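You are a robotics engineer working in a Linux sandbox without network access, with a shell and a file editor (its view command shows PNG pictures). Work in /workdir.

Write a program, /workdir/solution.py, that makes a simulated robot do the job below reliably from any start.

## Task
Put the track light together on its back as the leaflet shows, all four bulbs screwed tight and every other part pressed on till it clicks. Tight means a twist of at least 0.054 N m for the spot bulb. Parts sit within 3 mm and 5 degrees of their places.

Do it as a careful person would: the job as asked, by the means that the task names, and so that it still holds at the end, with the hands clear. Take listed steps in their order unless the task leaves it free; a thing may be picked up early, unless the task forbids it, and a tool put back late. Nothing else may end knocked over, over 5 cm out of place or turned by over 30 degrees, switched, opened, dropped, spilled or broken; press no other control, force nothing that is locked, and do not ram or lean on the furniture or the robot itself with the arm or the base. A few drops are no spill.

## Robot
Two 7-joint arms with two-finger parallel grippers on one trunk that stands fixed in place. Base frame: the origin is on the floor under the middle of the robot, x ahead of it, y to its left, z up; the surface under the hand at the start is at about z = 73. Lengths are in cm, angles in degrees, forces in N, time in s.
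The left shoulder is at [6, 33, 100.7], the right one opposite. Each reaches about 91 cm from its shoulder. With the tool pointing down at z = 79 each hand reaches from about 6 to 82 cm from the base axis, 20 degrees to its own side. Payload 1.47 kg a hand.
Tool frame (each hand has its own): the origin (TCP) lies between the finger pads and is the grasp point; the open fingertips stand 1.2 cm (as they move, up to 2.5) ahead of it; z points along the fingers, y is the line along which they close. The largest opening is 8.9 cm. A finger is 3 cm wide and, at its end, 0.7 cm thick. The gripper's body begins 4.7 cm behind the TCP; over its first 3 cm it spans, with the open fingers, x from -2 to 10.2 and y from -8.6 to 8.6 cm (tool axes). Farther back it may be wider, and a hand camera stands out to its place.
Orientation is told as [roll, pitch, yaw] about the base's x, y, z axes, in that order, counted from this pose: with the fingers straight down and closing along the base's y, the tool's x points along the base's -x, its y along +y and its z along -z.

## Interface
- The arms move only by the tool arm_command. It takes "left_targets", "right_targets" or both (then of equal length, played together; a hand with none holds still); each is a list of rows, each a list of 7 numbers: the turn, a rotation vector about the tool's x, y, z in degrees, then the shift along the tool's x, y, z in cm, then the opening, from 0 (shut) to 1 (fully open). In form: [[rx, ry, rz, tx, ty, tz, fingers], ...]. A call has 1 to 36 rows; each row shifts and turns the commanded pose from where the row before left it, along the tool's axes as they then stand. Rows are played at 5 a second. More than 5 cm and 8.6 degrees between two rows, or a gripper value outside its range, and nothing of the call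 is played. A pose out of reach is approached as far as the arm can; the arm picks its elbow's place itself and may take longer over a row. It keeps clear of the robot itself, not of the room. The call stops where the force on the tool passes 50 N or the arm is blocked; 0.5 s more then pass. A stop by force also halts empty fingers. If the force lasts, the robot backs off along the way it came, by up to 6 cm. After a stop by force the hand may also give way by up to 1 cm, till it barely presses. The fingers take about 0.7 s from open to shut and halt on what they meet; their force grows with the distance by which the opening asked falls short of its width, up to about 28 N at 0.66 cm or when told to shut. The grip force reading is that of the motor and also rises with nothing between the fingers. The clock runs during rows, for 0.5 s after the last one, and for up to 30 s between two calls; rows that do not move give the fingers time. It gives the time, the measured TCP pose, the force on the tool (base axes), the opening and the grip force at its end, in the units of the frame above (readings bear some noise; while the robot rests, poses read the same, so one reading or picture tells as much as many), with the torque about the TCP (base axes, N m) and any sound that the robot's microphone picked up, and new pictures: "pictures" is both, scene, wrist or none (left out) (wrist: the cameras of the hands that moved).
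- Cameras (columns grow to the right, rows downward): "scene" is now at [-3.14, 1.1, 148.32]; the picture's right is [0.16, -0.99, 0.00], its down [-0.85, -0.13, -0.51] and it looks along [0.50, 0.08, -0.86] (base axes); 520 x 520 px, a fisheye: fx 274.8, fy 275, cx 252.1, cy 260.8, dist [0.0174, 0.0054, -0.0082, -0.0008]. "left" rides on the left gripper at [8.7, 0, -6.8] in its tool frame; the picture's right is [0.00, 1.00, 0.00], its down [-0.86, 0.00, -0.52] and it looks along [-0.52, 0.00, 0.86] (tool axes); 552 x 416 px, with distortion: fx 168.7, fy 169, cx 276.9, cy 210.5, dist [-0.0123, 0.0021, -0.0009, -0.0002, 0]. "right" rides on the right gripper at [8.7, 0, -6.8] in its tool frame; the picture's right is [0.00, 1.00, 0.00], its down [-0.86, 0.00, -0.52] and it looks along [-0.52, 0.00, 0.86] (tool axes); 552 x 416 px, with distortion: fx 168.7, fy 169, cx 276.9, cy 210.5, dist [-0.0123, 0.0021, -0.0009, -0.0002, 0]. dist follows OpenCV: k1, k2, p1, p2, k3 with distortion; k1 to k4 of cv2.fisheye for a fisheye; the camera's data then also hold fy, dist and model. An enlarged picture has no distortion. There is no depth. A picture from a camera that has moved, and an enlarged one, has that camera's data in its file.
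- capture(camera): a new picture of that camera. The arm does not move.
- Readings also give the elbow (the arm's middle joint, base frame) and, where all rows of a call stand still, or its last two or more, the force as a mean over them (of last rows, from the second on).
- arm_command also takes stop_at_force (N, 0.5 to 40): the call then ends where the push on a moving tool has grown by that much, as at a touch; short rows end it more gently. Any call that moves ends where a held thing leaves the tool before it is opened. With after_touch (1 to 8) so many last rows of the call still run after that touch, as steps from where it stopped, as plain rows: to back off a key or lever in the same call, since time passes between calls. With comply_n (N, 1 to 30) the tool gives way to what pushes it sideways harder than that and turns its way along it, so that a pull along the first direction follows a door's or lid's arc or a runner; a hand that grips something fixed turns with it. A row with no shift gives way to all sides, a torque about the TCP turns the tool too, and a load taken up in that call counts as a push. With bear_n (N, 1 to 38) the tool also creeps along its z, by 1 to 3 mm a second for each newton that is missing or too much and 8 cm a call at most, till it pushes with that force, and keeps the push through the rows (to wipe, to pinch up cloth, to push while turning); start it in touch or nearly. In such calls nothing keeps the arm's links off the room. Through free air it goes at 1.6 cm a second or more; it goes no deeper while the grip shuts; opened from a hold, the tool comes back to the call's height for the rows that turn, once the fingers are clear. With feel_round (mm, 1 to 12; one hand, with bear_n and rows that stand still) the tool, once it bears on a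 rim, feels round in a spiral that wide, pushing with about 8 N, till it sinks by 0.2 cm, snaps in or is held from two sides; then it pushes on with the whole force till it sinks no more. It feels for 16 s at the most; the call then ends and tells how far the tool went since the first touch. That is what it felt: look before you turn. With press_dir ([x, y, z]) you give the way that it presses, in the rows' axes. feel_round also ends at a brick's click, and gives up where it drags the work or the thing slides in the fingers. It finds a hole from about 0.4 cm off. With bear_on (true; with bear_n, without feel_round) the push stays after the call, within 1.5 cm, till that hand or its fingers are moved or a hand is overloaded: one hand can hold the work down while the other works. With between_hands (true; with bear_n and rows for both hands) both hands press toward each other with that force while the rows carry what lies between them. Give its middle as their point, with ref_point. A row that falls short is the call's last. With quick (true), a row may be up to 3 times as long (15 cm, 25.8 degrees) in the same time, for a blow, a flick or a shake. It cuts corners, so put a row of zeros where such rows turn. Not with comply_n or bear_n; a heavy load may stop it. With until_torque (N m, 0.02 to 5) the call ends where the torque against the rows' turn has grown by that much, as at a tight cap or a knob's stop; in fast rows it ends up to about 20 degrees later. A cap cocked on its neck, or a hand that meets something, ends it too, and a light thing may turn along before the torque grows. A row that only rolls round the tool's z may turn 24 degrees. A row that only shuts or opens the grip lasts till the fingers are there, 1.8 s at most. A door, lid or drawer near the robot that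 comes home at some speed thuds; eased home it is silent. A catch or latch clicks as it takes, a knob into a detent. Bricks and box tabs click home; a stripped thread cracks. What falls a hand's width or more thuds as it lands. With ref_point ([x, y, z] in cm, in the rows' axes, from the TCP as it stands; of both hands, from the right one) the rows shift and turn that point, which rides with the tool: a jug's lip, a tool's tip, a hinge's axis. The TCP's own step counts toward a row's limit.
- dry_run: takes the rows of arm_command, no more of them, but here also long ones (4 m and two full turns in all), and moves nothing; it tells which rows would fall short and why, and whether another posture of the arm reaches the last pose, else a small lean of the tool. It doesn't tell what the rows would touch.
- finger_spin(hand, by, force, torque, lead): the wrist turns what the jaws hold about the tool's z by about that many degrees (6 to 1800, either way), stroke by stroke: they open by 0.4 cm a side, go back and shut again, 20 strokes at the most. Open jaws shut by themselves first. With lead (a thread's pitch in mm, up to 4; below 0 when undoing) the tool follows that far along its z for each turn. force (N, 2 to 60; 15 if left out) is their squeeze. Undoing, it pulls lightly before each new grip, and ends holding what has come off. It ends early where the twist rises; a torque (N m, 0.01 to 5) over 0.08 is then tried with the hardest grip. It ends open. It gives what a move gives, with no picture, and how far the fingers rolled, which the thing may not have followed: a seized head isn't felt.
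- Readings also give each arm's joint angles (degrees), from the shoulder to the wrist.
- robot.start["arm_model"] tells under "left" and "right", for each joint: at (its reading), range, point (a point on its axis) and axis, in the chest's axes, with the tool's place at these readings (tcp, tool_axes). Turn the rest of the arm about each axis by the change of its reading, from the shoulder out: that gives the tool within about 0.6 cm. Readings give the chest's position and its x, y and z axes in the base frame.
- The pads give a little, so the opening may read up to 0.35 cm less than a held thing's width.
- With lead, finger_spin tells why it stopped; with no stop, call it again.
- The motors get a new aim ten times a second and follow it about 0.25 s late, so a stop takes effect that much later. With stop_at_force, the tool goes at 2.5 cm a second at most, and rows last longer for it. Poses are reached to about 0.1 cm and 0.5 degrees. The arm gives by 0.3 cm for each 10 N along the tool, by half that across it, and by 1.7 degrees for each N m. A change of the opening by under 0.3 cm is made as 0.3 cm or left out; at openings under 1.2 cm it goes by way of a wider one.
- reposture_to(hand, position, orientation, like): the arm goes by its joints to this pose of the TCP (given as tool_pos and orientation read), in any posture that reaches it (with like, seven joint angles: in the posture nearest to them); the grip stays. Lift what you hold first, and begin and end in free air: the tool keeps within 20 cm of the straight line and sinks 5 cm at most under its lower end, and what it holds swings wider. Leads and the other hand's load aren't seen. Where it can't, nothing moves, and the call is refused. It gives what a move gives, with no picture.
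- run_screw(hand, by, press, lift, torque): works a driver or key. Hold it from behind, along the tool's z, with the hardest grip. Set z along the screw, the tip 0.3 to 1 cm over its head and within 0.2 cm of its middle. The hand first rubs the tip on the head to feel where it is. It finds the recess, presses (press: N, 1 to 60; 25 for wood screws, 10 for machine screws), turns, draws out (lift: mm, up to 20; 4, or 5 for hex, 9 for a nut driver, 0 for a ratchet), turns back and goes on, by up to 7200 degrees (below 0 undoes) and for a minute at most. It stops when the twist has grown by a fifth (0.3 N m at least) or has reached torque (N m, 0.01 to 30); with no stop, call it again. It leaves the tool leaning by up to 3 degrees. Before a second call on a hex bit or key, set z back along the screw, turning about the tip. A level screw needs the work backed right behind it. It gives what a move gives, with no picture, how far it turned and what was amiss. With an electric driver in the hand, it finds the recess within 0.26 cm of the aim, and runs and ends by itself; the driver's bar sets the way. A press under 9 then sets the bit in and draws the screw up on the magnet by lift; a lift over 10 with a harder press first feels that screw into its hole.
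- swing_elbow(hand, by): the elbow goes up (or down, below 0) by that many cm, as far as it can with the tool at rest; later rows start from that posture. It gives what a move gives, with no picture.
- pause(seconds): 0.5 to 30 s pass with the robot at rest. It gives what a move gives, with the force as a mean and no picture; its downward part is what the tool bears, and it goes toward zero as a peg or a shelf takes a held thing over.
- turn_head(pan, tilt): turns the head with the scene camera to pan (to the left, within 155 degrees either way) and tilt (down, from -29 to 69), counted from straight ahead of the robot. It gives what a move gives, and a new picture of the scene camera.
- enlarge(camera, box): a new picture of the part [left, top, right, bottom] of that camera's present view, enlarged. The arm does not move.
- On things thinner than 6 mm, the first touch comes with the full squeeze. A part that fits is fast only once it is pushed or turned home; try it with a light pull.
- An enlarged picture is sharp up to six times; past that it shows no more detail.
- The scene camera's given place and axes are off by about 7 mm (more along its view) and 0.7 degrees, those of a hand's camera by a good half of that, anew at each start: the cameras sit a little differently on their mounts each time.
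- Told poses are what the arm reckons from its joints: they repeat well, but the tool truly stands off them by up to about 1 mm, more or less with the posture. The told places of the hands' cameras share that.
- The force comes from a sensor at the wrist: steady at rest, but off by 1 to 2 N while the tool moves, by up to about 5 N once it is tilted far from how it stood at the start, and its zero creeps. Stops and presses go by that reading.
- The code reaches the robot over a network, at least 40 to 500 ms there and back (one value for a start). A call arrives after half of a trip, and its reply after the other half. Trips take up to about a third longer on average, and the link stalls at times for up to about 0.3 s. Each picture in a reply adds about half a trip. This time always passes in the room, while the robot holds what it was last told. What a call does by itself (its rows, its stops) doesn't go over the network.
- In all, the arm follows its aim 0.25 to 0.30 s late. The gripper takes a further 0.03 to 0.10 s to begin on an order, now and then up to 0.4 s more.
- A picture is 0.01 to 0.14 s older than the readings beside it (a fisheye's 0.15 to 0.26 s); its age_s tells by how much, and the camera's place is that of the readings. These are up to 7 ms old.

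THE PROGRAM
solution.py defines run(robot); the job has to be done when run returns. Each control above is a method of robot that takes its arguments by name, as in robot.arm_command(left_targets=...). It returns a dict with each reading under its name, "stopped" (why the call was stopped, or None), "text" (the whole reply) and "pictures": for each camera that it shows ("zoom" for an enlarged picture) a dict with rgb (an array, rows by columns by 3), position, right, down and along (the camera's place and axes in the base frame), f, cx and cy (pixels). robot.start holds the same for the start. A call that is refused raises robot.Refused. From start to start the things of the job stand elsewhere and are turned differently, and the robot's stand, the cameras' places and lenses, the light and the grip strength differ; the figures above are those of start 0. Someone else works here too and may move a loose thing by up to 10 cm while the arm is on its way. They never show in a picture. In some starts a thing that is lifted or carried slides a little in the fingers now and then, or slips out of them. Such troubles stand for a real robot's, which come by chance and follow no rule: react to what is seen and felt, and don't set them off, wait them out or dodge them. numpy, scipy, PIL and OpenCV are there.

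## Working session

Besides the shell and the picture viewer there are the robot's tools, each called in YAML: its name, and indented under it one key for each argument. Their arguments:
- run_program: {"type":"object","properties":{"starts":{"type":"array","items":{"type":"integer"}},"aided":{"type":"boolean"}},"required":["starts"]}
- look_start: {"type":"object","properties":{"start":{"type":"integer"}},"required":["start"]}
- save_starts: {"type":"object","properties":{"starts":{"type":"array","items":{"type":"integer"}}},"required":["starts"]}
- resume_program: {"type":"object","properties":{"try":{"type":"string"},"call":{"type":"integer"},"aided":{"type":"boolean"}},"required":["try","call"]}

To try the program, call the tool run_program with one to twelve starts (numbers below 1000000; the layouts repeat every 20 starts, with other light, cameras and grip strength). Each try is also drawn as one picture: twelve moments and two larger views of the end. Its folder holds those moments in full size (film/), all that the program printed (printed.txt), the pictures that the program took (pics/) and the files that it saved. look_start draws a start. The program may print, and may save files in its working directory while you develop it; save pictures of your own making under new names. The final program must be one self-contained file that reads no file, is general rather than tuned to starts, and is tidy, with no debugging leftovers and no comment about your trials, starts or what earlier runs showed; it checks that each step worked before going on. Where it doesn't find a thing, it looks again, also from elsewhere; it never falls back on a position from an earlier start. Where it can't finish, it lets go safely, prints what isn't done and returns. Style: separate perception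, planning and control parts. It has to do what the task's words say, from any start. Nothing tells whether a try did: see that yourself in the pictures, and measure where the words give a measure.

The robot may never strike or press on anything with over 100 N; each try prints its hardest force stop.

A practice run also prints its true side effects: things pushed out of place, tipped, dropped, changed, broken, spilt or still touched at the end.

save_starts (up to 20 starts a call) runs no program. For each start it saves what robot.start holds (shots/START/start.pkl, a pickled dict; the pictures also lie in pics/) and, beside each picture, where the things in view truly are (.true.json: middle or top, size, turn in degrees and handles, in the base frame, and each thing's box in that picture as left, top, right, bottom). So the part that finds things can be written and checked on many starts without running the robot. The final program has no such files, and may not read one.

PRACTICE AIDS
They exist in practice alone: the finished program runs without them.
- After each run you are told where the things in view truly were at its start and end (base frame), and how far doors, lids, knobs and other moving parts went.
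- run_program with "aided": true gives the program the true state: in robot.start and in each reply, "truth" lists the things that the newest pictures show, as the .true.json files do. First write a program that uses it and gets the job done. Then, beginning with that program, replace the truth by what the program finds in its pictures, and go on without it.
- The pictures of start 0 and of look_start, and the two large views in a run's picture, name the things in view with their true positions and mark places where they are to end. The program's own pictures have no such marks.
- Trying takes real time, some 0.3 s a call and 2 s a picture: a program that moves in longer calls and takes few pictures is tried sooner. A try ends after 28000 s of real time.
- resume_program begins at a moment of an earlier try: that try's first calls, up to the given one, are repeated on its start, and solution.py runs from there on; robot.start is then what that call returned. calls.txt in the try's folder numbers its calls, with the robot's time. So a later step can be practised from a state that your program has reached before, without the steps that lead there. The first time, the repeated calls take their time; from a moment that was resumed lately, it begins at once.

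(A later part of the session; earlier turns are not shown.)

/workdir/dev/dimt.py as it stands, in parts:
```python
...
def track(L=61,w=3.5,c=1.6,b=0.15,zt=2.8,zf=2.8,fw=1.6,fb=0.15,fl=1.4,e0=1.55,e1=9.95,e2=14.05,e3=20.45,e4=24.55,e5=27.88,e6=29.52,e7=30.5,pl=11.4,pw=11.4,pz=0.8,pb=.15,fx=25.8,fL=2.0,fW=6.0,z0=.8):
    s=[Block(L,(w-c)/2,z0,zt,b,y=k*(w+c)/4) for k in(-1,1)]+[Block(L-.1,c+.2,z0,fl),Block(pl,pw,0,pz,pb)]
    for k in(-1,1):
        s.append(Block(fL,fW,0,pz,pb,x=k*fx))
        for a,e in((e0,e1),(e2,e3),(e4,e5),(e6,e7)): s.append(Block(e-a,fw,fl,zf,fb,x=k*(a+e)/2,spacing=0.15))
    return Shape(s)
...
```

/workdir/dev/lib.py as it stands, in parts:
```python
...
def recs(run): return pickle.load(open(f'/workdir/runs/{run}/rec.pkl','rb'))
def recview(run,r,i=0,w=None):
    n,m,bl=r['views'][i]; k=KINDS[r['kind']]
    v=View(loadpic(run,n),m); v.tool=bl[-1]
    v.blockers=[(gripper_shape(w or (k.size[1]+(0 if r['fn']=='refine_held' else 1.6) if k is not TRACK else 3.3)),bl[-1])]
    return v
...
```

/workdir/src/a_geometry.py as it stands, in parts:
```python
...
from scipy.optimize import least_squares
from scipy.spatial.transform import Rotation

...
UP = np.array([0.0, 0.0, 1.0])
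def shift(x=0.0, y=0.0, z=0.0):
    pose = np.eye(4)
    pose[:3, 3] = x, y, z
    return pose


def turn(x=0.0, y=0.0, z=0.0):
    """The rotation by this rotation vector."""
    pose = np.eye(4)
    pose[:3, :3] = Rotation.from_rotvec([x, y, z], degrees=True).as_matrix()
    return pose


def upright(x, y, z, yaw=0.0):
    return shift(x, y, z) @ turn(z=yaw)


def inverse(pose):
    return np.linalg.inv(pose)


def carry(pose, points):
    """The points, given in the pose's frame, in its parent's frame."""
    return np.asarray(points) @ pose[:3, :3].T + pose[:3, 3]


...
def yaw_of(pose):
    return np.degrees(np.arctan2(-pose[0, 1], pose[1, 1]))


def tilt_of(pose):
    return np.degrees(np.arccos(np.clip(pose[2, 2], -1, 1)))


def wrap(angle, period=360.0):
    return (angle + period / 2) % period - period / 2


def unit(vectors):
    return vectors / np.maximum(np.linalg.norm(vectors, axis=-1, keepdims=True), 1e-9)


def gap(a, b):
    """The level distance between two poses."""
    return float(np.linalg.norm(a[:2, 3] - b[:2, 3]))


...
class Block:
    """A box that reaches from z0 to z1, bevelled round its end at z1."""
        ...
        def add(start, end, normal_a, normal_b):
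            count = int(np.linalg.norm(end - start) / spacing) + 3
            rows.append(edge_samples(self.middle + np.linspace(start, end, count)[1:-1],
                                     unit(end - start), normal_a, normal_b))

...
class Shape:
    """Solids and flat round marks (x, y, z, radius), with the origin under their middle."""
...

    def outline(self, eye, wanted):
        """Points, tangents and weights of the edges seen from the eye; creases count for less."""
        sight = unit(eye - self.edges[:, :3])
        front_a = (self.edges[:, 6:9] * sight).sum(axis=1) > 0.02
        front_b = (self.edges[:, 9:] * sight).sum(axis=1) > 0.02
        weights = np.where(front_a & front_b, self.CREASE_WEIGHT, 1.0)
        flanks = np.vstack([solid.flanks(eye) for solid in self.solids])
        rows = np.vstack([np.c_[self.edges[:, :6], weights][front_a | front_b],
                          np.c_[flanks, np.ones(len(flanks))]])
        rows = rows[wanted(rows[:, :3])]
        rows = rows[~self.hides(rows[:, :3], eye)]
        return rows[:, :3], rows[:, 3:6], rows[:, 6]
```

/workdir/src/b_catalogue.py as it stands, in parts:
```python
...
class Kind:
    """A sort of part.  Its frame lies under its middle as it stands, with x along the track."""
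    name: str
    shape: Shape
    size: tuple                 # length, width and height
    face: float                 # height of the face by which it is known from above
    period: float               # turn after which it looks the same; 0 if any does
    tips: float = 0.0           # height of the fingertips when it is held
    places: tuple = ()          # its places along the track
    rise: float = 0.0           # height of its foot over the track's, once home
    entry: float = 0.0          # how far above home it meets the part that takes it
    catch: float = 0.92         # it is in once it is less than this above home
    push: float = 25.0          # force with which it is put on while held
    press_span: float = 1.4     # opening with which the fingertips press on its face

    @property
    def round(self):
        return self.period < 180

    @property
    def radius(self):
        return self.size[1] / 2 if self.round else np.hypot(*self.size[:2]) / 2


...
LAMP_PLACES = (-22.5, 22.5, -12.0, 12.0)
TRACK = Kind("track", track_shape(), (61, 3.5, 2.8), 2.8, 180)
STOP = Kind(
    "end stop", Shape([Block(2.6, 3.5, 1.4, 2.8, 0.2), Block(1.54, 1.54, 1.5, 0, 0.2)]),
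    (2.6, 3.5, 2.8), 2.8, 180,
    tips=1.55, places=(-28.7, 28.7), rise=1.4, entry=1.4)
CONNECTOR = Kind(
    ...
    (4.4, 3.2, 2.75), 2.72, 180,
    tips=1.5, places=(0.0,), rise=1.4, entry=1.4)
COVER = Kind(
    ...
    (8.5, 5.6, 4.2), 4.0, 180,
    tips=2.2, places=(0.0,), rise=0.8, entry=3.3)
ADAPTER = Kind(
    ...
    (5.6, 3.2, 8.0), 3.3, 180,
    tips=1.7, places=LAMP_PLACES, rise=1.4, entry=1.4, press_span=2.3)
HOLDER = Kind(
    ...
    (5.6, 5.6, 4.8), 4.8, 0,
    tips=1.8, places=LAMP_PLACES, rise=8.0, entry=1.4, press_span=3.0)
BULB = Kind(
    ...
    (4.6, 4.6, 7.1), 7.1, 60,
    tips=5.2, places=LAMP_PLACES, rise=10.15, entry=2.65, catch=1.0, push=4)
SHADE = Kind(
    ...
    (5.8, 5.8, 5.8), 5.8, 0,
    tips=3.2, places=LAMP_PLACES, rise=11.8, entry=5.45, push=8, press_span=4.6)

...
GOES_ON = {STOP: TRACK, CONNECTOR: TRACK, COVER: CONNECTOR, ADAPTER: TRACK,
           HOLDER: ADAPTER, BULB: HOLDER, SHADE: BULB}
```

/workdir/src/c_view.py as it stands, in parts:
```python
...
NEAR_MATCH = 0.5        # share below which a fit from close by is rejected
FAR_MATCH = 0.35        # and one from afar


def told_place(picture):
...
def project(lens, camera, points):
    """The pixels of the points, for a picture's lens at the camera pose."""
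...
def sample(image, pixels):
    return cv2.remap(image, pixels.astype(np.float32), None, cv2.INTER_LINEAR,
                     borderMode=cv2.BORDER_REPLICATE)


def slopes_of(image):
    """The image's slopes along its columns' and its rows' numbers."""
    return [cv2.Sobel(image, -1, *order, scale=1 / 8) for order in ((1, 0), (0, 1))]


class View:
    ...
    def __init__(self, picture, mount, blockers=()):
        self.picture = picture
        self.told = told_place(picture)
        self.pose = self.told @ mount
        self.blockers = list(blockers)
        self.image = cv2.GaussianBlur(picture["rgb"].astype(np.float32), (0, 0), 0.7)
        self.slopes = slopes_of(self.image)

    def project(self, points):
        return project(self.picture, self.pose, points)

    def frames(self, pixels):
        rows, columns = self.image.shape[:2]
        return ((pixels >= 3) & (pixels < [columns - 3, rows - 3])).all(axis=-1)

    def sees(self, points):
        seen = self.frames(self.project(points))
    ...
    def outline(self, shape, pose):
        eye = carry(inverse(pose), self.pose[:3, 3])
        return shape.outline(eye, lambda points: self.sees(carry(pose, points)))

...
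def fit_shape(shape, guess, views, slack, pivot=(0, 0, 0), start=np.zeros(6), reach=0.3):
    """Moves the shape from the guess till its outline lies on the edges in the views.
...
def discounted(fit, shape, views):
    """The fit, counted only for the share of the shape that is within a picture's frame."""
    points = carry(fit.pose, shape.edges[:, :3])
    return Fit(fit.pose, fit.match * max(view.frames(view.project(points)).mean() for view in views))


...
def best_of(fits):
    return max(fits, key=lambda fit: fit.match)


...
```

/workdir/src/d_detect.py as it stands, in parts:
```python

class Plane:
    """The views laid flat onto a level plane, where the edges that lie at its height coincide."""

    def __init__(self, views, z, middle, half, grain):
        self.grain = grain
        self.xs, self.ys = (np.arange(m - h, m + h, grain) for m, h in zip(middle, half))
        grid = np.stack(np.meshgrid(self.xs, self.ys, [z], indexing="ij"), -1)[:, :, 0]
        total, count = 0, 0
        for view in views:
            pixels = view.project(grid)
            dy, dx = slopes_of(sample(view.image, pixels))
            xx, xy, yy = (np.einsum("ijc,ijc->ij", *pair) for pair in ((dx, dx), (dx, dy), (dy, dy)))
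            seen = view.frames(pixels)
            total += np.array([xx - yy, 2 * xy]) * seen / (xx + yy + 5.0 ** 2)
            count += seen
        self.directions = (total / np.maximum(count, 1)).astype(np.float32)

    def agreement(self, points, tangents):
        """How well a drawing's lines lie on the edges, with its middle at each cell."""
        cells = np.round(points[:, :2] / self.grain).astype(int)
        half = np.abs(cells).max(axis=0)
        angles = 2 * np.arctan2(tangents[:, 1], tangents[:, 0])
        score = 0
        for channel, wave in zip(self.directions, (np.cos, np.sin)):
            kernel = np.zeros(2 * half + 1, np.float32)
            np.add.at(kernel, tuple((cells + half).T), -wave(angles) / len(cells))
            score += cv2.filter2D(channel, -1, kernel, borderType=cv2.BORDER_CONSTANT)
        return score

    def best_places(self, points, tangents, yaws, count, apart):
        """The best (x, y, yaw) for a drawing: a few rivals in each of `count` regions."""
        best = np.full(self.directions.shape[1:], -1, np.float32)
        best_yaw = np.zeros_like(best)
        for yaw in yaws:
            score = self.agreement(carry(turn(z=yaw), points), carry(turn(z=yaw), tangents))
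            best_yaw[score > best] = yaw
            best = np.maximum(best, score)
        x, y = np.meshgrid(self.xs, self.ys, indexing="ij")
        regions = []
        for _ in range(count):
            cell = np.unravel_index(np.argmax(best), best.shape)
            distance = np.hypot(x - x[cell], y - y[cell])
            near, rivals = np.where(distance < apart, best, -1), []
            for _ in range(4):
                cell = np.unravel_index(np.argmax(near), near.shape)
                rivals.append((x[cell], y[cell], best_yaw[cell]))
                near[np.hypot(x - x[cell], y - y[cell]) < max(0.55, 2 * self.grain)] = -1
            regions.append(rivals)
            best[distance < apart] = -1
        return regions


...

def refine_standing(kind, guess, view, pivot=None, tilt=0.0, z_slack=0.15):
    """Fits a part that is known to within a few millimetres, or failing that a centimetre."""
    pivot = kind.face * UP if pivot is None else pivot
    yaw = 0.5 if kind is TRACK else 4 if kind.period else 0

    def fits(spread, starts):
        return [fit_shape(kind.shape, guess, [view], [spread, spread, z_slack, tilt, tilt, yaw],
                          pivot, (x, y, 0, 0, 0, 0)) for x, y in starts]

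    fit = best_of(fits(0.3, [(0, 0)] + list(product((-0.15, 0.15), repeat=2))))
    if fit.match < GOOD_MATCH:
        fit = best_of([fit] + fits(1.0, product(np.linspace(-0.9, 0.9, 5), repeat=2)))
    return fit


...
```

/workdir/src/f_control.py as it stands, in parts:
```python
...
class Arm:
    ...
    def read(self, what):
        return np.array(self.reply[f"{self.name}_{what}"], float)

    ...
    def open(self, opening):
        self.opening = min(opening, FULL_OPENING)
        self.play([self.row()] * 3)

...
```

run_program:
  starts: [0]
  aided: true

```text
start 0: the program ran to its end; ended at 98 s after 48 calls; force stops 0; side effects: none; picture: runs/023_start0/film.png
truly, at the start (base frame, cm): end stop middle [70.8, 39.2, 76.2], turned -90.0 degrees; track adapter middle [54.5, 25.7, 78.8], turned -90.0 degrees; track adapter middle [54.5, -13.3, 78.8], turned -90.0 degrees; track adapter middle [54.5, -22.3, 78.8], turned -90.0 degrees; end stop middle [70.8, -35.8, 76.2], turned -90.0 degrees; lamp holder middle [45.5, 16.9, 77.2], turned -90.0 degrees; lamp holder middle [45.5, -4.1, 77.2], turned -90.0 degrees; power connector middle [63.0, 39.2, 76.2], turned -90.0 degrees; lamp holder middle [45.5, -13.5, 77.2], turned -90.0 degrees; spot bulb middle [45.5, 35.2, 78.3], turned -90.0 degrees; connector cover middle [63.5, -36.6, 76.9], turned -90.0 degrees; spot bulb middle [45.5, -22.8, 78.3], turned -90.0 degrees; spot bulb middle [45.5, -31.8, 78.3], turned -90.0 degrees; lamp shade middle [54.5, 35.2, 77.7], turned -90.0 degrees; track adapter middle [54.5, 16.7, 78.8], turned -90.0 degrees; lamp shade middle [54.5, -3.8, 77.7], turned -90.0 degrees
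truly, at the end (base frame, cm): end stop middle [70.8, 39.2, 76.2], turned -90.0 degrees; track adapter middle [54.5, 25.7, 78.8], turned -90.0 degrees; track adapter middle [54.5, -13.3, 78.8], turned -90.0 degrees; track adapter middle [54.5, -22.3, 78.8], turned -90.0 degrees; end stop middle [70.8, -35.8, 76.2], turned -90.0 degrees; lamp holder middle [45.5, 16.9, 77.2], turned -90.0 degrees; lamp holder middle [45.5, -4.1, 77.2], turned -90.0 degrees; power connector middle [63.0, 39.2, 76.2], turned -90.0 degrees; lamp holder middle [45.5, -13.5, 77.2], turned -90.0 degrees; spot bulb middle [45.5, 35.2, 78.3], turned -90.0 degrees; connector cover middle [63.5, -36.6, 76.9], turned -90.0 degrees; spot bulb middle [45.5, -22.8, 78.3], turned -90.0 degrees; spot bulb middle [45.5, -31.8, 78.3], turned -90.0 degrees; lamp shade middle [54.5, 35.2, 77.7], turned -90.0 degrees; track adapter middle [54.5, 16.7, 78.8], turned -90.0 degrees; lamp shade middle [54.5, -3.8, 77.7], turned -90.0 degrees
4 xside TA [[-0.0, 1.0, 0.0], [0.7, 0.0, -0.7], [-0.7, -0.0, -0.7]] TB [[0.0, 1.0, -0.0], [0.7, 0.0, 0.7], [0.7, -0.0, -0.7]]
10 A [ 138.1 -115.2  -46.2  128.7  -82.2   95.2 -175.3] [29.39 48.91 91.51] [ 0.88 -0.53 -8.37]
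13 B [ 17.7 -15.5  -5.7 126.1  47.   66.8 -96.8] [  3.51 -34.3  130.27]
16 3 [ 0.04 -0.04 -2.97] [0.1 0.4 0.7] head pan, tilt: [8.9, 59.4]
18 1.5 [-0.03  0.06 -1.49] [ 0.4 -0.2  0.5] head pan, tilt: [8.9, 59.4]
19 0.7 [ 0.   -0.04 -0.7 ] [-0.1 -0.3  0.4] head pan, tilt: [8.9, 59.4]
20 0 [-0.01  0.03  0.06] [0.  0.  0.5] head pan, tilt: [8.9, 59.4]
22 [-0.    0.03  0.06] [-0.1 -0.2  0.5]
36 yside TA [[-0.0, 1.0, 0.0], [0.7, 0.0, -0.7], [-0.7, -0.0, -0.7]] TB [[-1.0, 0.0, -0.0], [-0.0, 0.7, 0.7], [0.0, 0.7, -0.7]]
42 A [ 137.8 -115.5  -46.3  128.8  -82.2   94.8 -175.3] [29.29 49.   91.28] [ 0.89 -0.53 -8.41]
46 B [  63.2  -23.4  -44.   127.9   30.8   57.  -175. ] [  5.6  -41.9  129.09]
49 3 [-0.03 -0.04 -2.96] [ 0.3 -0.1  0.1] head pan, tilt: [8.9, 59.4]
50 1.5 [ 0.07 -0.02 -1.49] [0.3 0.3 0.3] head pan, tilt: [8.9, 59.4]
52 0.7 [-0.07  0.08 -0.72] [ 0.2 -0.5  0.3] head pan, tilt: [8.9, 59.4]
53 0 [ 0.03 -0.02 -0.05] [0.5 0.3 0.1] head pan, tilt: [8.9, 59.4]
54 [ 0.03 -0.02 -0.05] [0.3 0.3 0.3]
70 down TA [[-0.0, -1.0, 0.0], [-0.0, 0.0, -1.0], [1.0, -0.0, -0.0]] TB [[-0.0, 1.0, 0.0], [-0.0, -0.0, 1.0], [1.0, 0.0, 0.0]]
75 A [  25.9    7.5  -12.7  136.2  101.5   83.6 -143.8] [ 14.48  30.2  129.09] [0.05 0.06 0.02]
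79 B [  15.1    7.   -24.1  137.3   84.4   97.5 -144.4] [ 14.6  -32.89 129.2 ]
82 3 [-0.01 -0.01 -2.93] [0.5 0.1 0.4] head pan, tilt: [8.9, 59.4]
83 1.5 [ 0.01  0.   -1.51] [0.7 0.  0.4] head pan, tilt: [8.9, 59.4]
85 0.7 [ 0.01  0.03 -0.72] [0.3 0.3 0.3] head pan, tilt: [8.9, 59.4]
86 0 [ 0.02 -0.06 -0.01] [0.5 0.1 0.5] head pan, tilt: [8.9, 59.4]
88 [ 0.02 -0.06 -0.01] [0.4 0.2 0.4]
cpu 0 []
```

```bash
cd /workdir
python3 - <<'E'
import pickle,numpy as np
s=pickle.load(open('/workdir/shots/0/start.pkl','rb'));print(s['arm_model']['left']['range'],s['arm_model']['right']['range'])
def sub(path, old, new):
    s=open(path).read(); assert s.count(old)==1,(path,old,s.count(old)); open(path,'w').write(s.replace(old,new))
f='src/b_catalogue.py'
sub(f,'''    tips: float = 0.0           # height of the fingertips when it is held
''','''    tips: float = 0.0           # height of the fingertips when it is held
    foot: tuple = ()            # length, width and height by which a second hand can hold it
''')
sub(f,'''    @property
    def radius(self):''','''    @property
    def middle(self):
        return self.size[2] / 2 * UP

    @property
    def radius(self):''')
sub(f,'tips=1.55, places','tips=1.55, foot=(1.54, 1.54, 1.15), places')
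sub(f,'tips=1.5, places','tips=1.5, foot=(2.94, 1.54, 1.15), places')
sub(f,'tips=2.2, places','tips=2.2, foot=(8.5, 5.6, 1.8), places')
sub(f,'tips=1.7, places','tips=1.7, foot=(3.94, 1.54, 1.2), places')
sub(f,'tips=1.8, places','tips=1.8, foot=(5.6, 5.6, 2.3), places')
sub(f,'tips=5.2, places=LAMP_PLACES, rise=10.15, entry=2.65, catch=1.0, push=4)','tips=5.2, foot=(2.6, 2.6, 2.3), places=LAMP_PLACES, rise=10.15, entry=2.65, catch=1.0, push=4)')
sub(f,'tips=3.2, places=LAMP_PLACES, rise=11.8, entry=5.45, push=8, press_span=4.6)','tips=3.2, foot=(5.8, 5.8, 2.7), places=LAMP_PLACES, rise=11.8, entry=5.45, push=8,\n    press_span=4.6)')

f='src/d_detect.py'
s=open(f).read()
a=s.index('class Plane'); b=s.index('    def best_places')
s=s[:a]+'''class Plane:
    """The views laid flat onto a level plane, where the edges that lie at its height coincide."""

    def __init__(self, views, z, middle, half, grain):
        self.z, self.grain = z, grain
        self.xs, self.ys = (np.arange(m - h, m + h, grain) for m, h in zip(middle, half))
        grid = np.stack(np.meshgrid(self.xs, self.ys, [z], indexing="ij"), -1)[:, :, 0]
        total, count = 0, 0
        for view in views:
            pixels = view.project(grid)
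            dy, dx = slopes_of(sample(view.image, pixels))
            xx, xy, yy = ((a * b).sum(axis=-1) for a, b in ((dx, dx), (dx, dy), (dy, dy)))
            seen = view.frames(pixels) * sample(view.unexplained, pixels)
            total += np.array([xx - yy, 2 * xy]) * seen / (xx + yy + 5.0 ** 2)
            count += seen
        self.directions = (total / np.maximum(count, 1)).astype(np.float32)

    def cast(self, eye, points):
        """Where the eye sees the points on the plane."""
        return eye + (points - eye) * (self.z - eye[2]) / (points[:, 2:] - eye[2])

    def agreement(self, points, tangents, weights=1.0):
        """How well a drawing's lines lie on the edges, with its middle at each cell."""
        cells = np.round(points[:, :2] / self.grain).astype(int)
        half = np.abs(cells).max(axis=0)
        angles = 2 * np.arctan2(tangents[:, 1], tangents[:, 0])
        shares = weights / np.broadcast_to(weights, angles.shape).sum()
        score = 0
        for channel, wave in zip(self.directions, (np.cos, np.sin)):
            kernel = np.zeros(2 * half + 1, np.float32)
            np.add.at(kernel, tuple((cells + half).T), -wave(angles) * shares)
            score += cv2.filter2D(channel, -1, kernel, borderType=cv2.BORDER_CONSTANT)
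        return score

'''+s[b:]
s=s.replace('''def refine_standing(''','''def resting_poses(kind):
    """The ways in which a part may lie on the plane z = 0, each as a list of its turns about z."""
    tilts = [(turn(), max(kind.period, 1)), (turn(y=180), 1 if kind.round else 180)]
    for tilt in 25, 55, 80, 90:
        tilts += [(turn(y=tilt), 360)] + [(turn(x=tilt), 360)] * (not kind.round)
    for tilt, period in tilts:
        pose = tilt @ shift(*-kind.middle)
        pose[2, 3] -= carry(pose, kind.shape.edges[:, :3])[:, 2].min()
        yield [turn(z=yaw) @ pose for yaw in np.arange(0, period, np.degrees(0.9 / max(kind.size)))]


def guesses_near(kind, views, point):
    """Pairs of a score and a pose for a part that stands or lies within a tile round the point."""
    half = np.full(2, TILE / 2 + np.linalg.norm(kind.size) / 2 + 1)
    for poses in resting_poses(kind):
        z = point[2] + carry(poses[0], kind.middle)[2]
        planes = [Plane([view], z, point, half, 0.2) for view in views]
        x, y = np.meshgrid(planes[0].xs, planes[0].ys, indexing="ij")
        within = np.maximum(abs(x - point[0]), abs(y - point[1])) < TILE / 2 + 0.2
        guesses = []
        for pose in poses:
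            placed, score = shift(*point) @ pose, 0
            for view, plane in zip(views, planes):
                eye = view.pose[:3, 3]
                points, tangents, weights = kind.shape.outline(carry(inverse(placed), eye))
                start, end = (plane.cast(eye, carry(placed, points + step * tangents))
                              for step in (0, 0.01))
                score += plane.agreement(start - point, end - start, weights)[within]
            best = np.argmax(score)
            guesses.append((score[best], shift(x[within][best], y[within][best], point[2]) @ pose))
        yield from sorted(guesses, key=lambda guess: -guess[0])[:3]


def find_anyhow(kind, views, point, tiles):
    """Fits of a part that stands or lies in any way, on tiles x tiles round a point; best first."""
    steps = TILE * (np.arange(tiles) - (tiles - 1) / 2)
    guesses = [guess for x, y in product(steps, steps)
               for guess in guesses_near(kind, views, point + [x, y, 0])]
    fits = [discounted(refine_freely(kind, pose, views), kind.shape, views)
            for _, pose in sorted(guesses, key=lambda guess: -guess[0])[:30]]
    return sorted(fits, key=lambda fit: -fit.match)


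def refine_freely(kind, guess, views):
    """Fits a part that may be a few millimetres and degrees off in every way."""
    slack = [0.4, 0.4, 0.4, 8, 8, 8 if kind.period else 0]
    return best_of(fit_shape(kind.shape, guess, views, slack, kind.middle, reach=reach)
                   for reach in (0.25, 0.6))


def refine_standing(''')
open(f,'w').write(s)
sub('src/a_geometry.py','def outline(self, eye, wanted):','def outline(self, eye, wanted=None):')
sub('src/a_geometry.py','''        rows = rows[wanted(rows[:, :3])]
''','''        if wanted:
            rows = rows[wanted(rows[:, :3])]
''')
f='src/c_view.py'
sub(f,'''FAR_MATCH = 0.35        # and one from afar
''','''FAR_MATCH = 0.35        # and one from afar
TILE = 7.0              # side of a square within which a part looks about the same
''')
sub(f,'''        self.slopes = slopes_of(self.image)
''','''        self.slopes = slopes_of(self.image)
        self.unexplained = np.ones(self.image.shape[:2], np.float32)

    def explain(self, shape, pose):
        """Leaves a known thing out of the search for others."""
        for solid in shape.solids:
            hull = cv2.convexHull(self.project(carry(pose, solid.edges[:, :3])).astype(np.int32))
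            cv2.fillConvexPoly(self.unexplained, hull, 0)
            cv2.polylines(self.unexplained, [hull], True, 0, 7)
''')
E
cat > /tmp/t6.py <<'E'
exec(open('/workdir/dev/lib.py').read())
run='022_start40'
R=recs(run)
def V(n):
    r=[r for r in R if r['views'][0][0]==n][0]; return recview(run,r)
for ns,pt,tiles in (((82,87),(70.8,39.2,74.7),3),((85,90),(70.5,43,74.7),1)):
    vs=[V(n) for n in ns]; t=time.time()
    fits=find_anyhow(STOP,vs,np.array(pt),tiles); print('%.1fs'%(time.time()-t))
    for f in fits[:8]: print(carry(f.pose,STOP.middle),f.pose[:3,2],f.pose[:3,1],'%.2f'%f.match)
E
python3 /tmp/t6.py
```

```text
[[-175.0, 175.0], [-116.0, 118.0], [-175.0, 175.0], [-3.0, 181.0], [-175.0, 175.0], [-95.0, 178.0], [-175.0, 175.0]] [[-175.0, 175.0], [-116.0, 118.0], [-175.0, 175.0], [-3.0, 181.0], [-175.0, 175.0], [-95.0, 178.0], [-175.0, 175.0]]
6.9s
[63.348 39.134 76.058] [-0.472 -0.096  0.876] [ 0.008 -0.995 -0.104] 0.61
[62.823 39.127 76.054] [ 0.415 -0.083  0.906] [-0.01   0.995  0.096] 0.60
[63.041 39.359 77.236] [-0.017 -0.343  0.939] [-0.02   0.939  0.343] 0.60
[70.237 43.53  75.703] [-0.016 -1.    -0.011] [ 1.    -0.016  0.004] 0.60
[62.814 39.062 76.04 ] [ 0.425 -0.023  0.905] [-0.01   0.999  0.03 ] 0.59
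[63.036 39.367 77.293] [-0.015 -0.339  0.941] [-0.014  0.941  0.339] 0.59
[63.05  39.039 77.376] [-0.033  0.114  0.993] [ 0.001  0.993 -0.114] 0.59
[65.664 30.873 76.153] [-0.045  0.044  0.998] [-0.005  0.999 -0.044] 0.59
2.3s
[70.079 43.546 75.966] [-0.032 -0.999 -0.008] [ 0.999 -0.032  0.005] 0.76
[70.08  43.542 75.969] [-0.032 -0.999 -0.007] [ 0.999 -0.032  0.006] 0.76
[70.043 42.179 76.216] [-0.004  0.476  0.879] [-0.998  0.056 -0.035] 0.48
[70.052 42.26  76.053] [-0.04  -0.056  0.998] [-0.998  0.059 -0.037] 0.39
[70.079 42.582 75.982] [-0.063 -0.396  0.916] [ 0.996 -0.085  0.031] 0.36
[71.695 41.93  76.092] [-0.018  0.014  1.   ] [-0.004  1.    -0.014] 0.33
[70.144 43.414 76.03 ] [ 0.027  0.065 -0.998] [-0.998  0.064 -0.023] 0.33
[71.779 42.522 76.454] [-0.014 -0.982  0.188] [-0.182  0.187  0.965] 0.32
```

```bash
cd /workdir && cat > src/e_planning.py <<'E'


# ==================================================================================================
# Planning
# ==================================================================================================

DOWN = np.diag([-1.0, 1.0, -1.0, 1.0])      # the tool's axes with the fingers straight down
FULL_OPENING = 8.89
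PALM = 4.7                                  # from the TCP back to the gripper's body
PLAY = 1.6                                  # by how much the open fingers are wider than a part
MEETING = np.array([46.0, 0.0, 103.0])      # where one hand passes a part to the other
HEAD, FOOT = 1, -1                          # the two ends of a part


def tips_ahead(opening):
    """How far the fingertips stand ahead of the TCP; they swing out as the fingers shut."""
    return np.sqrt(5.5 ** 2 - (3.55 - (FULL_OPENING - opening) / 2) ** 2) - 3.0


def gripper_shape(opening):
    tips = tips_ahead(opening)
    return Shape([Block(4.2, 12, -9, -PALM, spacing=9)]
                 + [Block(3, 1.4, -PALM, tips, y=side * (opening / 2 + 0.72), spacing=9)
                    for side in (-1, 1)])


def pointing_down(x, y, z, yaw):
    return upright(x, y, z, yaw) @ DOWN


def at_height(pose, z):
    return shift(z=z - pose[2, 3]) @ pose


def reach_left(side, point):
    """By how many cm the arm on that side (1 left, -1 right) could reach past a point below it."""
    flange = point + 24.7 * UP - [6, 33 * side, 100.7]
    return 64.8 - np.hypot(flange[2], np.linalg.norm(flange[:2]) - 7.6)


@dataclass(eq=False)
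class Part:
    kind: Kind
    pose: np.ndarray
    place: float = None         # where along the track it is fast, once it is

    @property
    def standing(self):
        return tilt_of(self.pose) < 6

    @property
    def middle(self):
        return carry(self.pose, self.kind.middle)

    @property
    def points(self):
        return carry(self.pose, self.kind.shape.edges[:, :3])

    @property
    def top(self):
        return self.points[:, 2].max()

    @property
    def bottom(self):
        return self.points[:, 2].min()

    def distance(self, points):
        """How far the points lie outside of its footprint."""
        local = carry(turn(z=-yaw_of(self.pose)), points - self.middle)[..., :2]
        if self.kind.round or not self.standing:
            radius = self.kind.radius if self.standing else 0.55 * max(self.kind.size)
            return np.linalg.norm(local, axis=-1) - radius
        out = np.abs(local) - np.array(self.kind.size[:2]) / 2
        return np.linalg.norm(np.maximum(out, 0), axis=-1) + np.minimum(out.max(axis=-1), 0)


@dataclass
class Scene:
    """What is known of the work."""
    mat: float                  # the height of what the work lies on
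    track: Part = None
    parts: list = field(default_factory=list)
    laid_out: list = field(default_factory=list)    # all things as first seen, stands and all

    def things(self, but=None):
        return [thing for thing in [self.track] + self.parts if thing not in (None, but)]

    def loose(self, kind):
        return [part for part in self.parts if part.kind is kind and part.place is None]

    def fitted(self, kind, place):
        if kind is TRACK:
            return self.track
        return next((p for p in self.parts if p.kind is kind and p.place == place), None)

    def open_places(self, kind):
        return [place for place in kind.places if not self.fitted(kind, place)]

    def missing(self, kind):
        return len(kind.places) - sum(part.kind is kind for part in self.parts)

    def extent(self, border):
        """The lowest and highest (x, y) of the things as they were laid out, widened."""
        middles = np.array([thing.middle[:2] for thing in self.laid_out])
        return middles.min(axis=0) - border, middles.max(axis=0) + border

    def taken(self, part):
        """Whether something else is known to be where the part seems to."""
        room = min(part.kind.size[:2]) / 2 - 0.5
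        return any(thing.distance(part.middle) < room and thing.top > part.middle[2] - 0.5
                   for thing in self.things(part))

    def blockers(self, point, but=None):
        return [(thing.kind.shape, thing.pose) for thing in self.parts
                if thing is not but and thing.distance(point) < 8]

    def move_track(self, pose):
        """Takes the track to lie at the pose, with all that is fast on it."""
        old = self.track.pose
        turned = wrap(yaw_of(pose) - yaw_of(old), 180)
        change = upright(*pose[:3, 3], yaw_of(old) + turned) @ inverse(old)
        for thing in [self.track] + [part for part in self.parts if part.place is not None]:
            thing.pose = change @ thing.pose

    def home(self, kind, place):
        """The pose of a part that is home at the place, going by the part that takes it."""
        base = self.fitted(GOES_ON[kind], place)
        x, y, z = carry(base.pose, [place if base is self.track else 0, 0, 0])
        return upright(x, y, z + kind.rise - base.kind.rise, yaw_of(self.track.pose))

    def travel_height(self, start, end, below, but=None):
        """The TCP's height for going from start to end, with fingers or load `below` under it."""
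        line = np.linspace(start[:3, 3], end[:3, 3], 40)
        height = self.mat + 4.5 + below
        for thing in self.things(but):
            may_be_shifted = thing.place is None and thing is not self.track
            distance = thing.distance(line).min() - 10 * may_be_shifted
            if distance < 6:
                height = max(height, thing.top + 1.5 + below)
            elif distance < 13:
                height = max(height, thing.top + 1.5 - PALM)
        return height


# Grips

@dataclass
class Grip:
    tool: np.ndarray
    width: float        # of what comes between the pads
    opening: float      # with which the fingers get there


def working_yaws(side, yaw):
    """The tool yaws that close the same way and suit the wrist; camera toward the middle first."""
    off = wrap(side * yaw - 90, 180)
    return [side * (90 + extra) for extra in (off, off + 180) if -65 <= extra <= 150]


def room_for(scene, part, grip):
    """How far the open gripper stays from all other things."""
    outside, tips = grip.opening / 2 + 0.9, tips_ahead(grip.opening)
    fingers = [(x, side * (outside + flare), tips - up)
               for x, side in product((-1.5, 0, 1.5), (-1, 1))
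               for up, flare in ((0, -0.8), (0, 0), (2, 0.6), (4, 1.8))]
    body = list(product((-2, 2), (-7, -3, 3, 7), [-PALM])) + list(product((6, 10), (-3, 3), [-PALM]))
    points = carry(grip.tool, fingers + body)
    return min(np.maximum(thing.distance(points), points[:, 2] - thing.top).min()
               for thing in scene.things(part) if thing.distance(part.middle) < 14)


def roomiest(scene, part, choices):
    """Of pairs of a tool pose and a width, the first grip with room enough, or else the best."""
    best, most = None, -np.inf
    for play, (tool, width) in product((PLAY, 1.1, 0.7), choices):
        grip = Grip(tool, width, min(width + play, FULL_OPENING))
        room = room_for(scene, part, grip)
        if room > most:
            best, most = grip, room
        if most > 0.3:
            break
    return best


def plan_grip(scene, side, part):
    """The grip with which a standing part is taken to be put on."""
    kind, (x, y, z), width = part.kind, part.pose[:3, 3], part.kind.size[1]
    along = yaw_of(scene.track.pose if kind.round else part.pose)
    turns = (0, -20, 20, -40, 40, -60, 60, 90) if kind.round else (0,)
    return roomiest(scene, part, [(pointing_down(x, y, z + kind.tips + tips_ahead(width), yaw), width)
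                                  for extra in turns
                                  for yaw in working_yaws(side, along + side * extra)])


def end_limit(kind, end):
    """The height on a part that fingers at that end keep to, so that two hands can hold it."""
    return kind.foot[2] if end == FOOT else max(kind.tips, kind.foot[2] + 0.4)


def end_width(kind, end, across):
    """The width of a part's end in that direction of its frame."""
    return (kind.foot if end == FOOT else kind.size)[int(abs(across[1]) > abs(across[0]))]


def upper_end(part):
    return HEAD if tilt_of(part.pose) < 105 else FOOT


def plan_pick(scene, side, part):
    """A grip from above on the upper end of a part that lies in any way."""
    kind, end, axes = part.kind, upper_end(part), part.pose[:3, :3]
    outward = end * axes[:, 2]
    lean = np.degrees(np.arccos(np.clip(outward[2], -1, 1)))
    if not kind.round:
        level = min(np.abs(axes[2, :2])) + 0.15
        closings = [axis for axis in axes.T[1::-1] if abs(axis[2]) < level]
    elif lean > 12:
        closings = [np.cross(UP, outward)]
    else:
        closings = [turn(z=yaw)[:3, 0] for yaw in range(0, 180, 30)]
    choices = []
    for across in closings:
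        aside = unit(np.cross(across, UP))
        aside *= np.sign(aside @ outward) or 1
        # The fingers' inner corner goes as deep as gives the pads the most to hold.
        deeper = np.cos(np.radians(lean)) * aside - np.sin(np.radians(lean)) * UP
        corner = (carry(part.pose, end_limit(kind, end) * UP)
                  + np.interp(lean, (0, 50, 90), (-1.5, 0.4, 0.8)) * deeper)
        x, y, z = corner + 1.5 * aside
        width = end_width(kind, end, across @ axes)
        z = max(z, part.bottom + 0.35) + tips_ahead(width)
        choices += [(pointing_down(x, y, z, yaw), width)
                    for yaw in working_yaws(side, np.degrees(np.arctan2(-across[0], across[1])))]
    return roomiest(scene, part, choices)


def squeezed(part, tool):
    """The part's pose in the tool's frame once the pads have centred and squared it."""
    held = inverse(tool) @ part.pose
    across = unit(held[1, :3] * [1, 1, 0])
    across = held[:3, :3] @ (across if part.kind.round else unit(np.round(across)))
    x, _, z = middle = carry(held, part.kind.middle)
    return shift(x, 0, z) @ turn(*np.degrees(np.cross(across, [0, 1, 0]))) @ shift(*-middle) @ held


def plan_setting(side, kind, held, home):
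    """The tool pose that brings a held part to its home, with the wrist in a good position."""
    turned = yaw_of(DOWN @ held)        # of the part against the tool
    yaw = working_yaws(side, yaw_of(home) - (0 if kind.round else turned))[0]
    return upright(*home[:3, 3], yaw + turned) @ inverse(held)


# Passing a part from hand to hand

def plan_offer(side, kind, held, end):
    """The tool pose that holds out that end of a part, level and toward the other arm."""
    tools = []
    for sign in 1, -1:
        tools.append(shift(*MEETING))
        tools[-1][:3, :3] = Rotation.align_vectors(
            [(0, -side, 0), (sign, 0, 0)], [end * held[:3, 2], (0, 1, 0)])[0].as_matrix()
    tool = min(tools, key=lambda tool: tool[2, 2] + 0.2 * tool[2, 0])
    return tool @ shift(*-carry(held, kind.foot[2] * UP))


def plan_taking_over(part, giver, end):
    """The grip on that end of a part that is held out; the camera points away from the giver."""
    kind, axes = part.kind, part.pose[:3, :3]
    across = unit(giver[:3, 1] @ axes * [1, 1, 0])
    if not kind.round:
        across = np.round(across) if end == FOOT else np.array([0, 1, 0])
    width = end_width(kind, end, across)
    yaw = np.degrees(np.arctan2(-across[0], across[1]))
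    z = end_limit(kind, end) + end * tips_ahead(width)
    tools = [part.pose @ upright(0, 0, z, yaw + extra) @ (DOWN if end == HEAD else np.eye(4))
             for extra in (0, 180)]
    tool = max(tools, key=lambda tool: tool[0, 0] - tool[2, 0])
    return Grip(tool, width, min(width + PLAY, FULL_OPENING))


def plan_free_spot(scene, side, part, held):
    """A pose on the mat that both arms reach, with room to stand the part and take it again."""
    kind, (low, high) = part.kind, scene.extent(0)
    spots = np.array([(x, y, scene.mat) for x, y in product(*map(np.arange, low, high))])
    spots = spots[[min(reach_left(s, spot + 10 * UP) for s in (1, -1)) > 2 for spot in spots]]
    clutter = np.vstack([thing.points for thing in scene.things(part) + scene.laid_out])
    clear = KDTree(clutter[:, :2]).query(spots[:, :2])[0] - kind.radius
    width = end_width(kind, HEAD, held[1, :3])
    options = []
    for index, extra in product(np.argsort(-clear)[:40], (0, 90)):
        pose = upright(*spots[index], yaw_of(scene.track.pose) + extra)
        there = Part(kind, pose)
        grips = [Grip(plan_setting(side, kind, held, pose), width, width + PLAY),
                 plan_grip(scene, side, there)]
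        options.append((min(clear[index], *(room_for(scene, there, g) for g in grips)), pose))
    return max(options, key=lambda option: option[0])[1]


# What to do next, and where to look

def plan_next(scene, kind, last_side):
    """The (side, part, place) to do next: outer places first, short ways, few changes of arm."""
    options = []
    for side, part in product((1, -1), scene.loose(kind)):
        if not part.standing or room_for(scene, part, plan_grip(scene, side, part)) < -0.1:
            continue
        for place in scene.open_places(kind):
            home = scene.home(kind, place)
            spare = min(reach_left(side, pose[:3, 3] + (kind.tips + 6) * UP)
                        for pose in (part.pose, home))
            way = gap(part.pose, home)
            cost = (way - 2 * abs(place) - 0.5 * side * home[1, 3] - min(spare, 8)
                    + 60 * (side != last_side) + 100 * (side * home[1, 3] < -6)
                    - 300 * (way < 1))          # one that sits there already comes first
            if spare > 0:
                options.append((cost, side, part, place))
    return min(options, key=lambda option: option[0])[1:] if options else None


def parking_pose(side):
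    return pointing_down(43, 30 * side, 105, 90 * side)


def survey_poses(side, attempt):
    """Tool poses that see one arm's half of the work; each attempt looks from elsewhere."""
    x, z = ((57, 102), (50, 104), (62, 100))[attempt]
    return [pointing_down(x, y * side, z, 90 * side) for y in (18 - 3 * attempt, 36 - 2 * attempt)]


def stereo_poses(side, point, height):
    """Two tool poses, side by side and within reach, whose camera looks down on the point."""
    point = point + [0, 4 * side, height]
    while reach_left(side, point + [5, 0, 0]) < 0.5 and point[0] > 40:
        point = point + [-1, 0.3 * side, 0]
    return [pointing_down(*point + [x, 0, 0], 90 * side) for x in (-5, 5)]


def search_spots(scene, near):
    """The middles of squares to look through: round a point first, then all over the work."""
    low, high = scene.extent(-2)
    xs, ys = (np.linspace(a, b, int((b - a) / (3 * TILE)) + 2) for a, b in zip(low, high))
    spots = sorted(product(xs, ys), key=lambda spot: np.linalg.norm(spot - near[:2]))
    return [np.array([x, y, scene.mat]) for x, y in [near[:2]] + spots]


def calibration_offsets(side):
    """Tool poses, counted from a point, that see it from far and near, turned about each axis."""
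    return [pointing_down(0, 0, 0, side * (90 + yaw)) @ turn(roll, pitch) @ inverse(shift(*seen_at))
            for yaw, roll, pitch, seen_at in ((0, 0, 0, (3, 0, 19)), (0, 0, 0, (7, 0, 8)),
                                              (0, 20, 0, (2, 0, 10)), (70, 0, 0, (2, 0, 8)),
                                              (0, -20, 0, (2, 0, 10)), (-50, 0, 0, (2, 0, 8)),
                                              (0, 0, 20, (2, 0, 10)), (0, 0, -20, (2, 0, 10)))]
E
sed -i 's/^from scipy.spatial.transform import Rotation/from scipy.spatial import KDTree\nfrom scipy.spatial.transform import Rotation/' src/a_geometry.py; sed -n '/^class Job/,$p' src/g_job.py | grep -n "def " | tr '\n' ' '
```

```text
2:    def __init__(self, robot): 12:    def below(self): 16:    def travel(self, goal, stay_up=False): 25:    def park(self): 31:    def use(self, side): 38:    def survey(self): 47:    def overview(self, side, attempt): 55:    def calibrate(self, side): 66:    def sight(self, face): 83:    def find_track(self): 93:    def add_parts(self, views, middle, half): 103:    def search(self, kind): 118:    def look_at(self, part, margin): 121:    def measure_standing(self, part): 132:    def measure_load(self): 143:    def measure_base(self, kind, place): 154:    def inspect(self, part, home): 168:    def take(self, part): 191:    def straddle(self, part): 206:    def load_pose(self): 209:    def height_over(self, home): 212:    def line_up(self, place): 225:    def insert(self, home): 240:    def let_go(self): 247:    def rise_over(self, part): 252:    def press_with_tips(self, part, force): 265:    def press_home(self, home): 275:    def screw_home(self, home): 291:    def install(self, part, place): 305:    def recover(self): 323:    def assemble(self, kind): 347:def run(robot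): 
```

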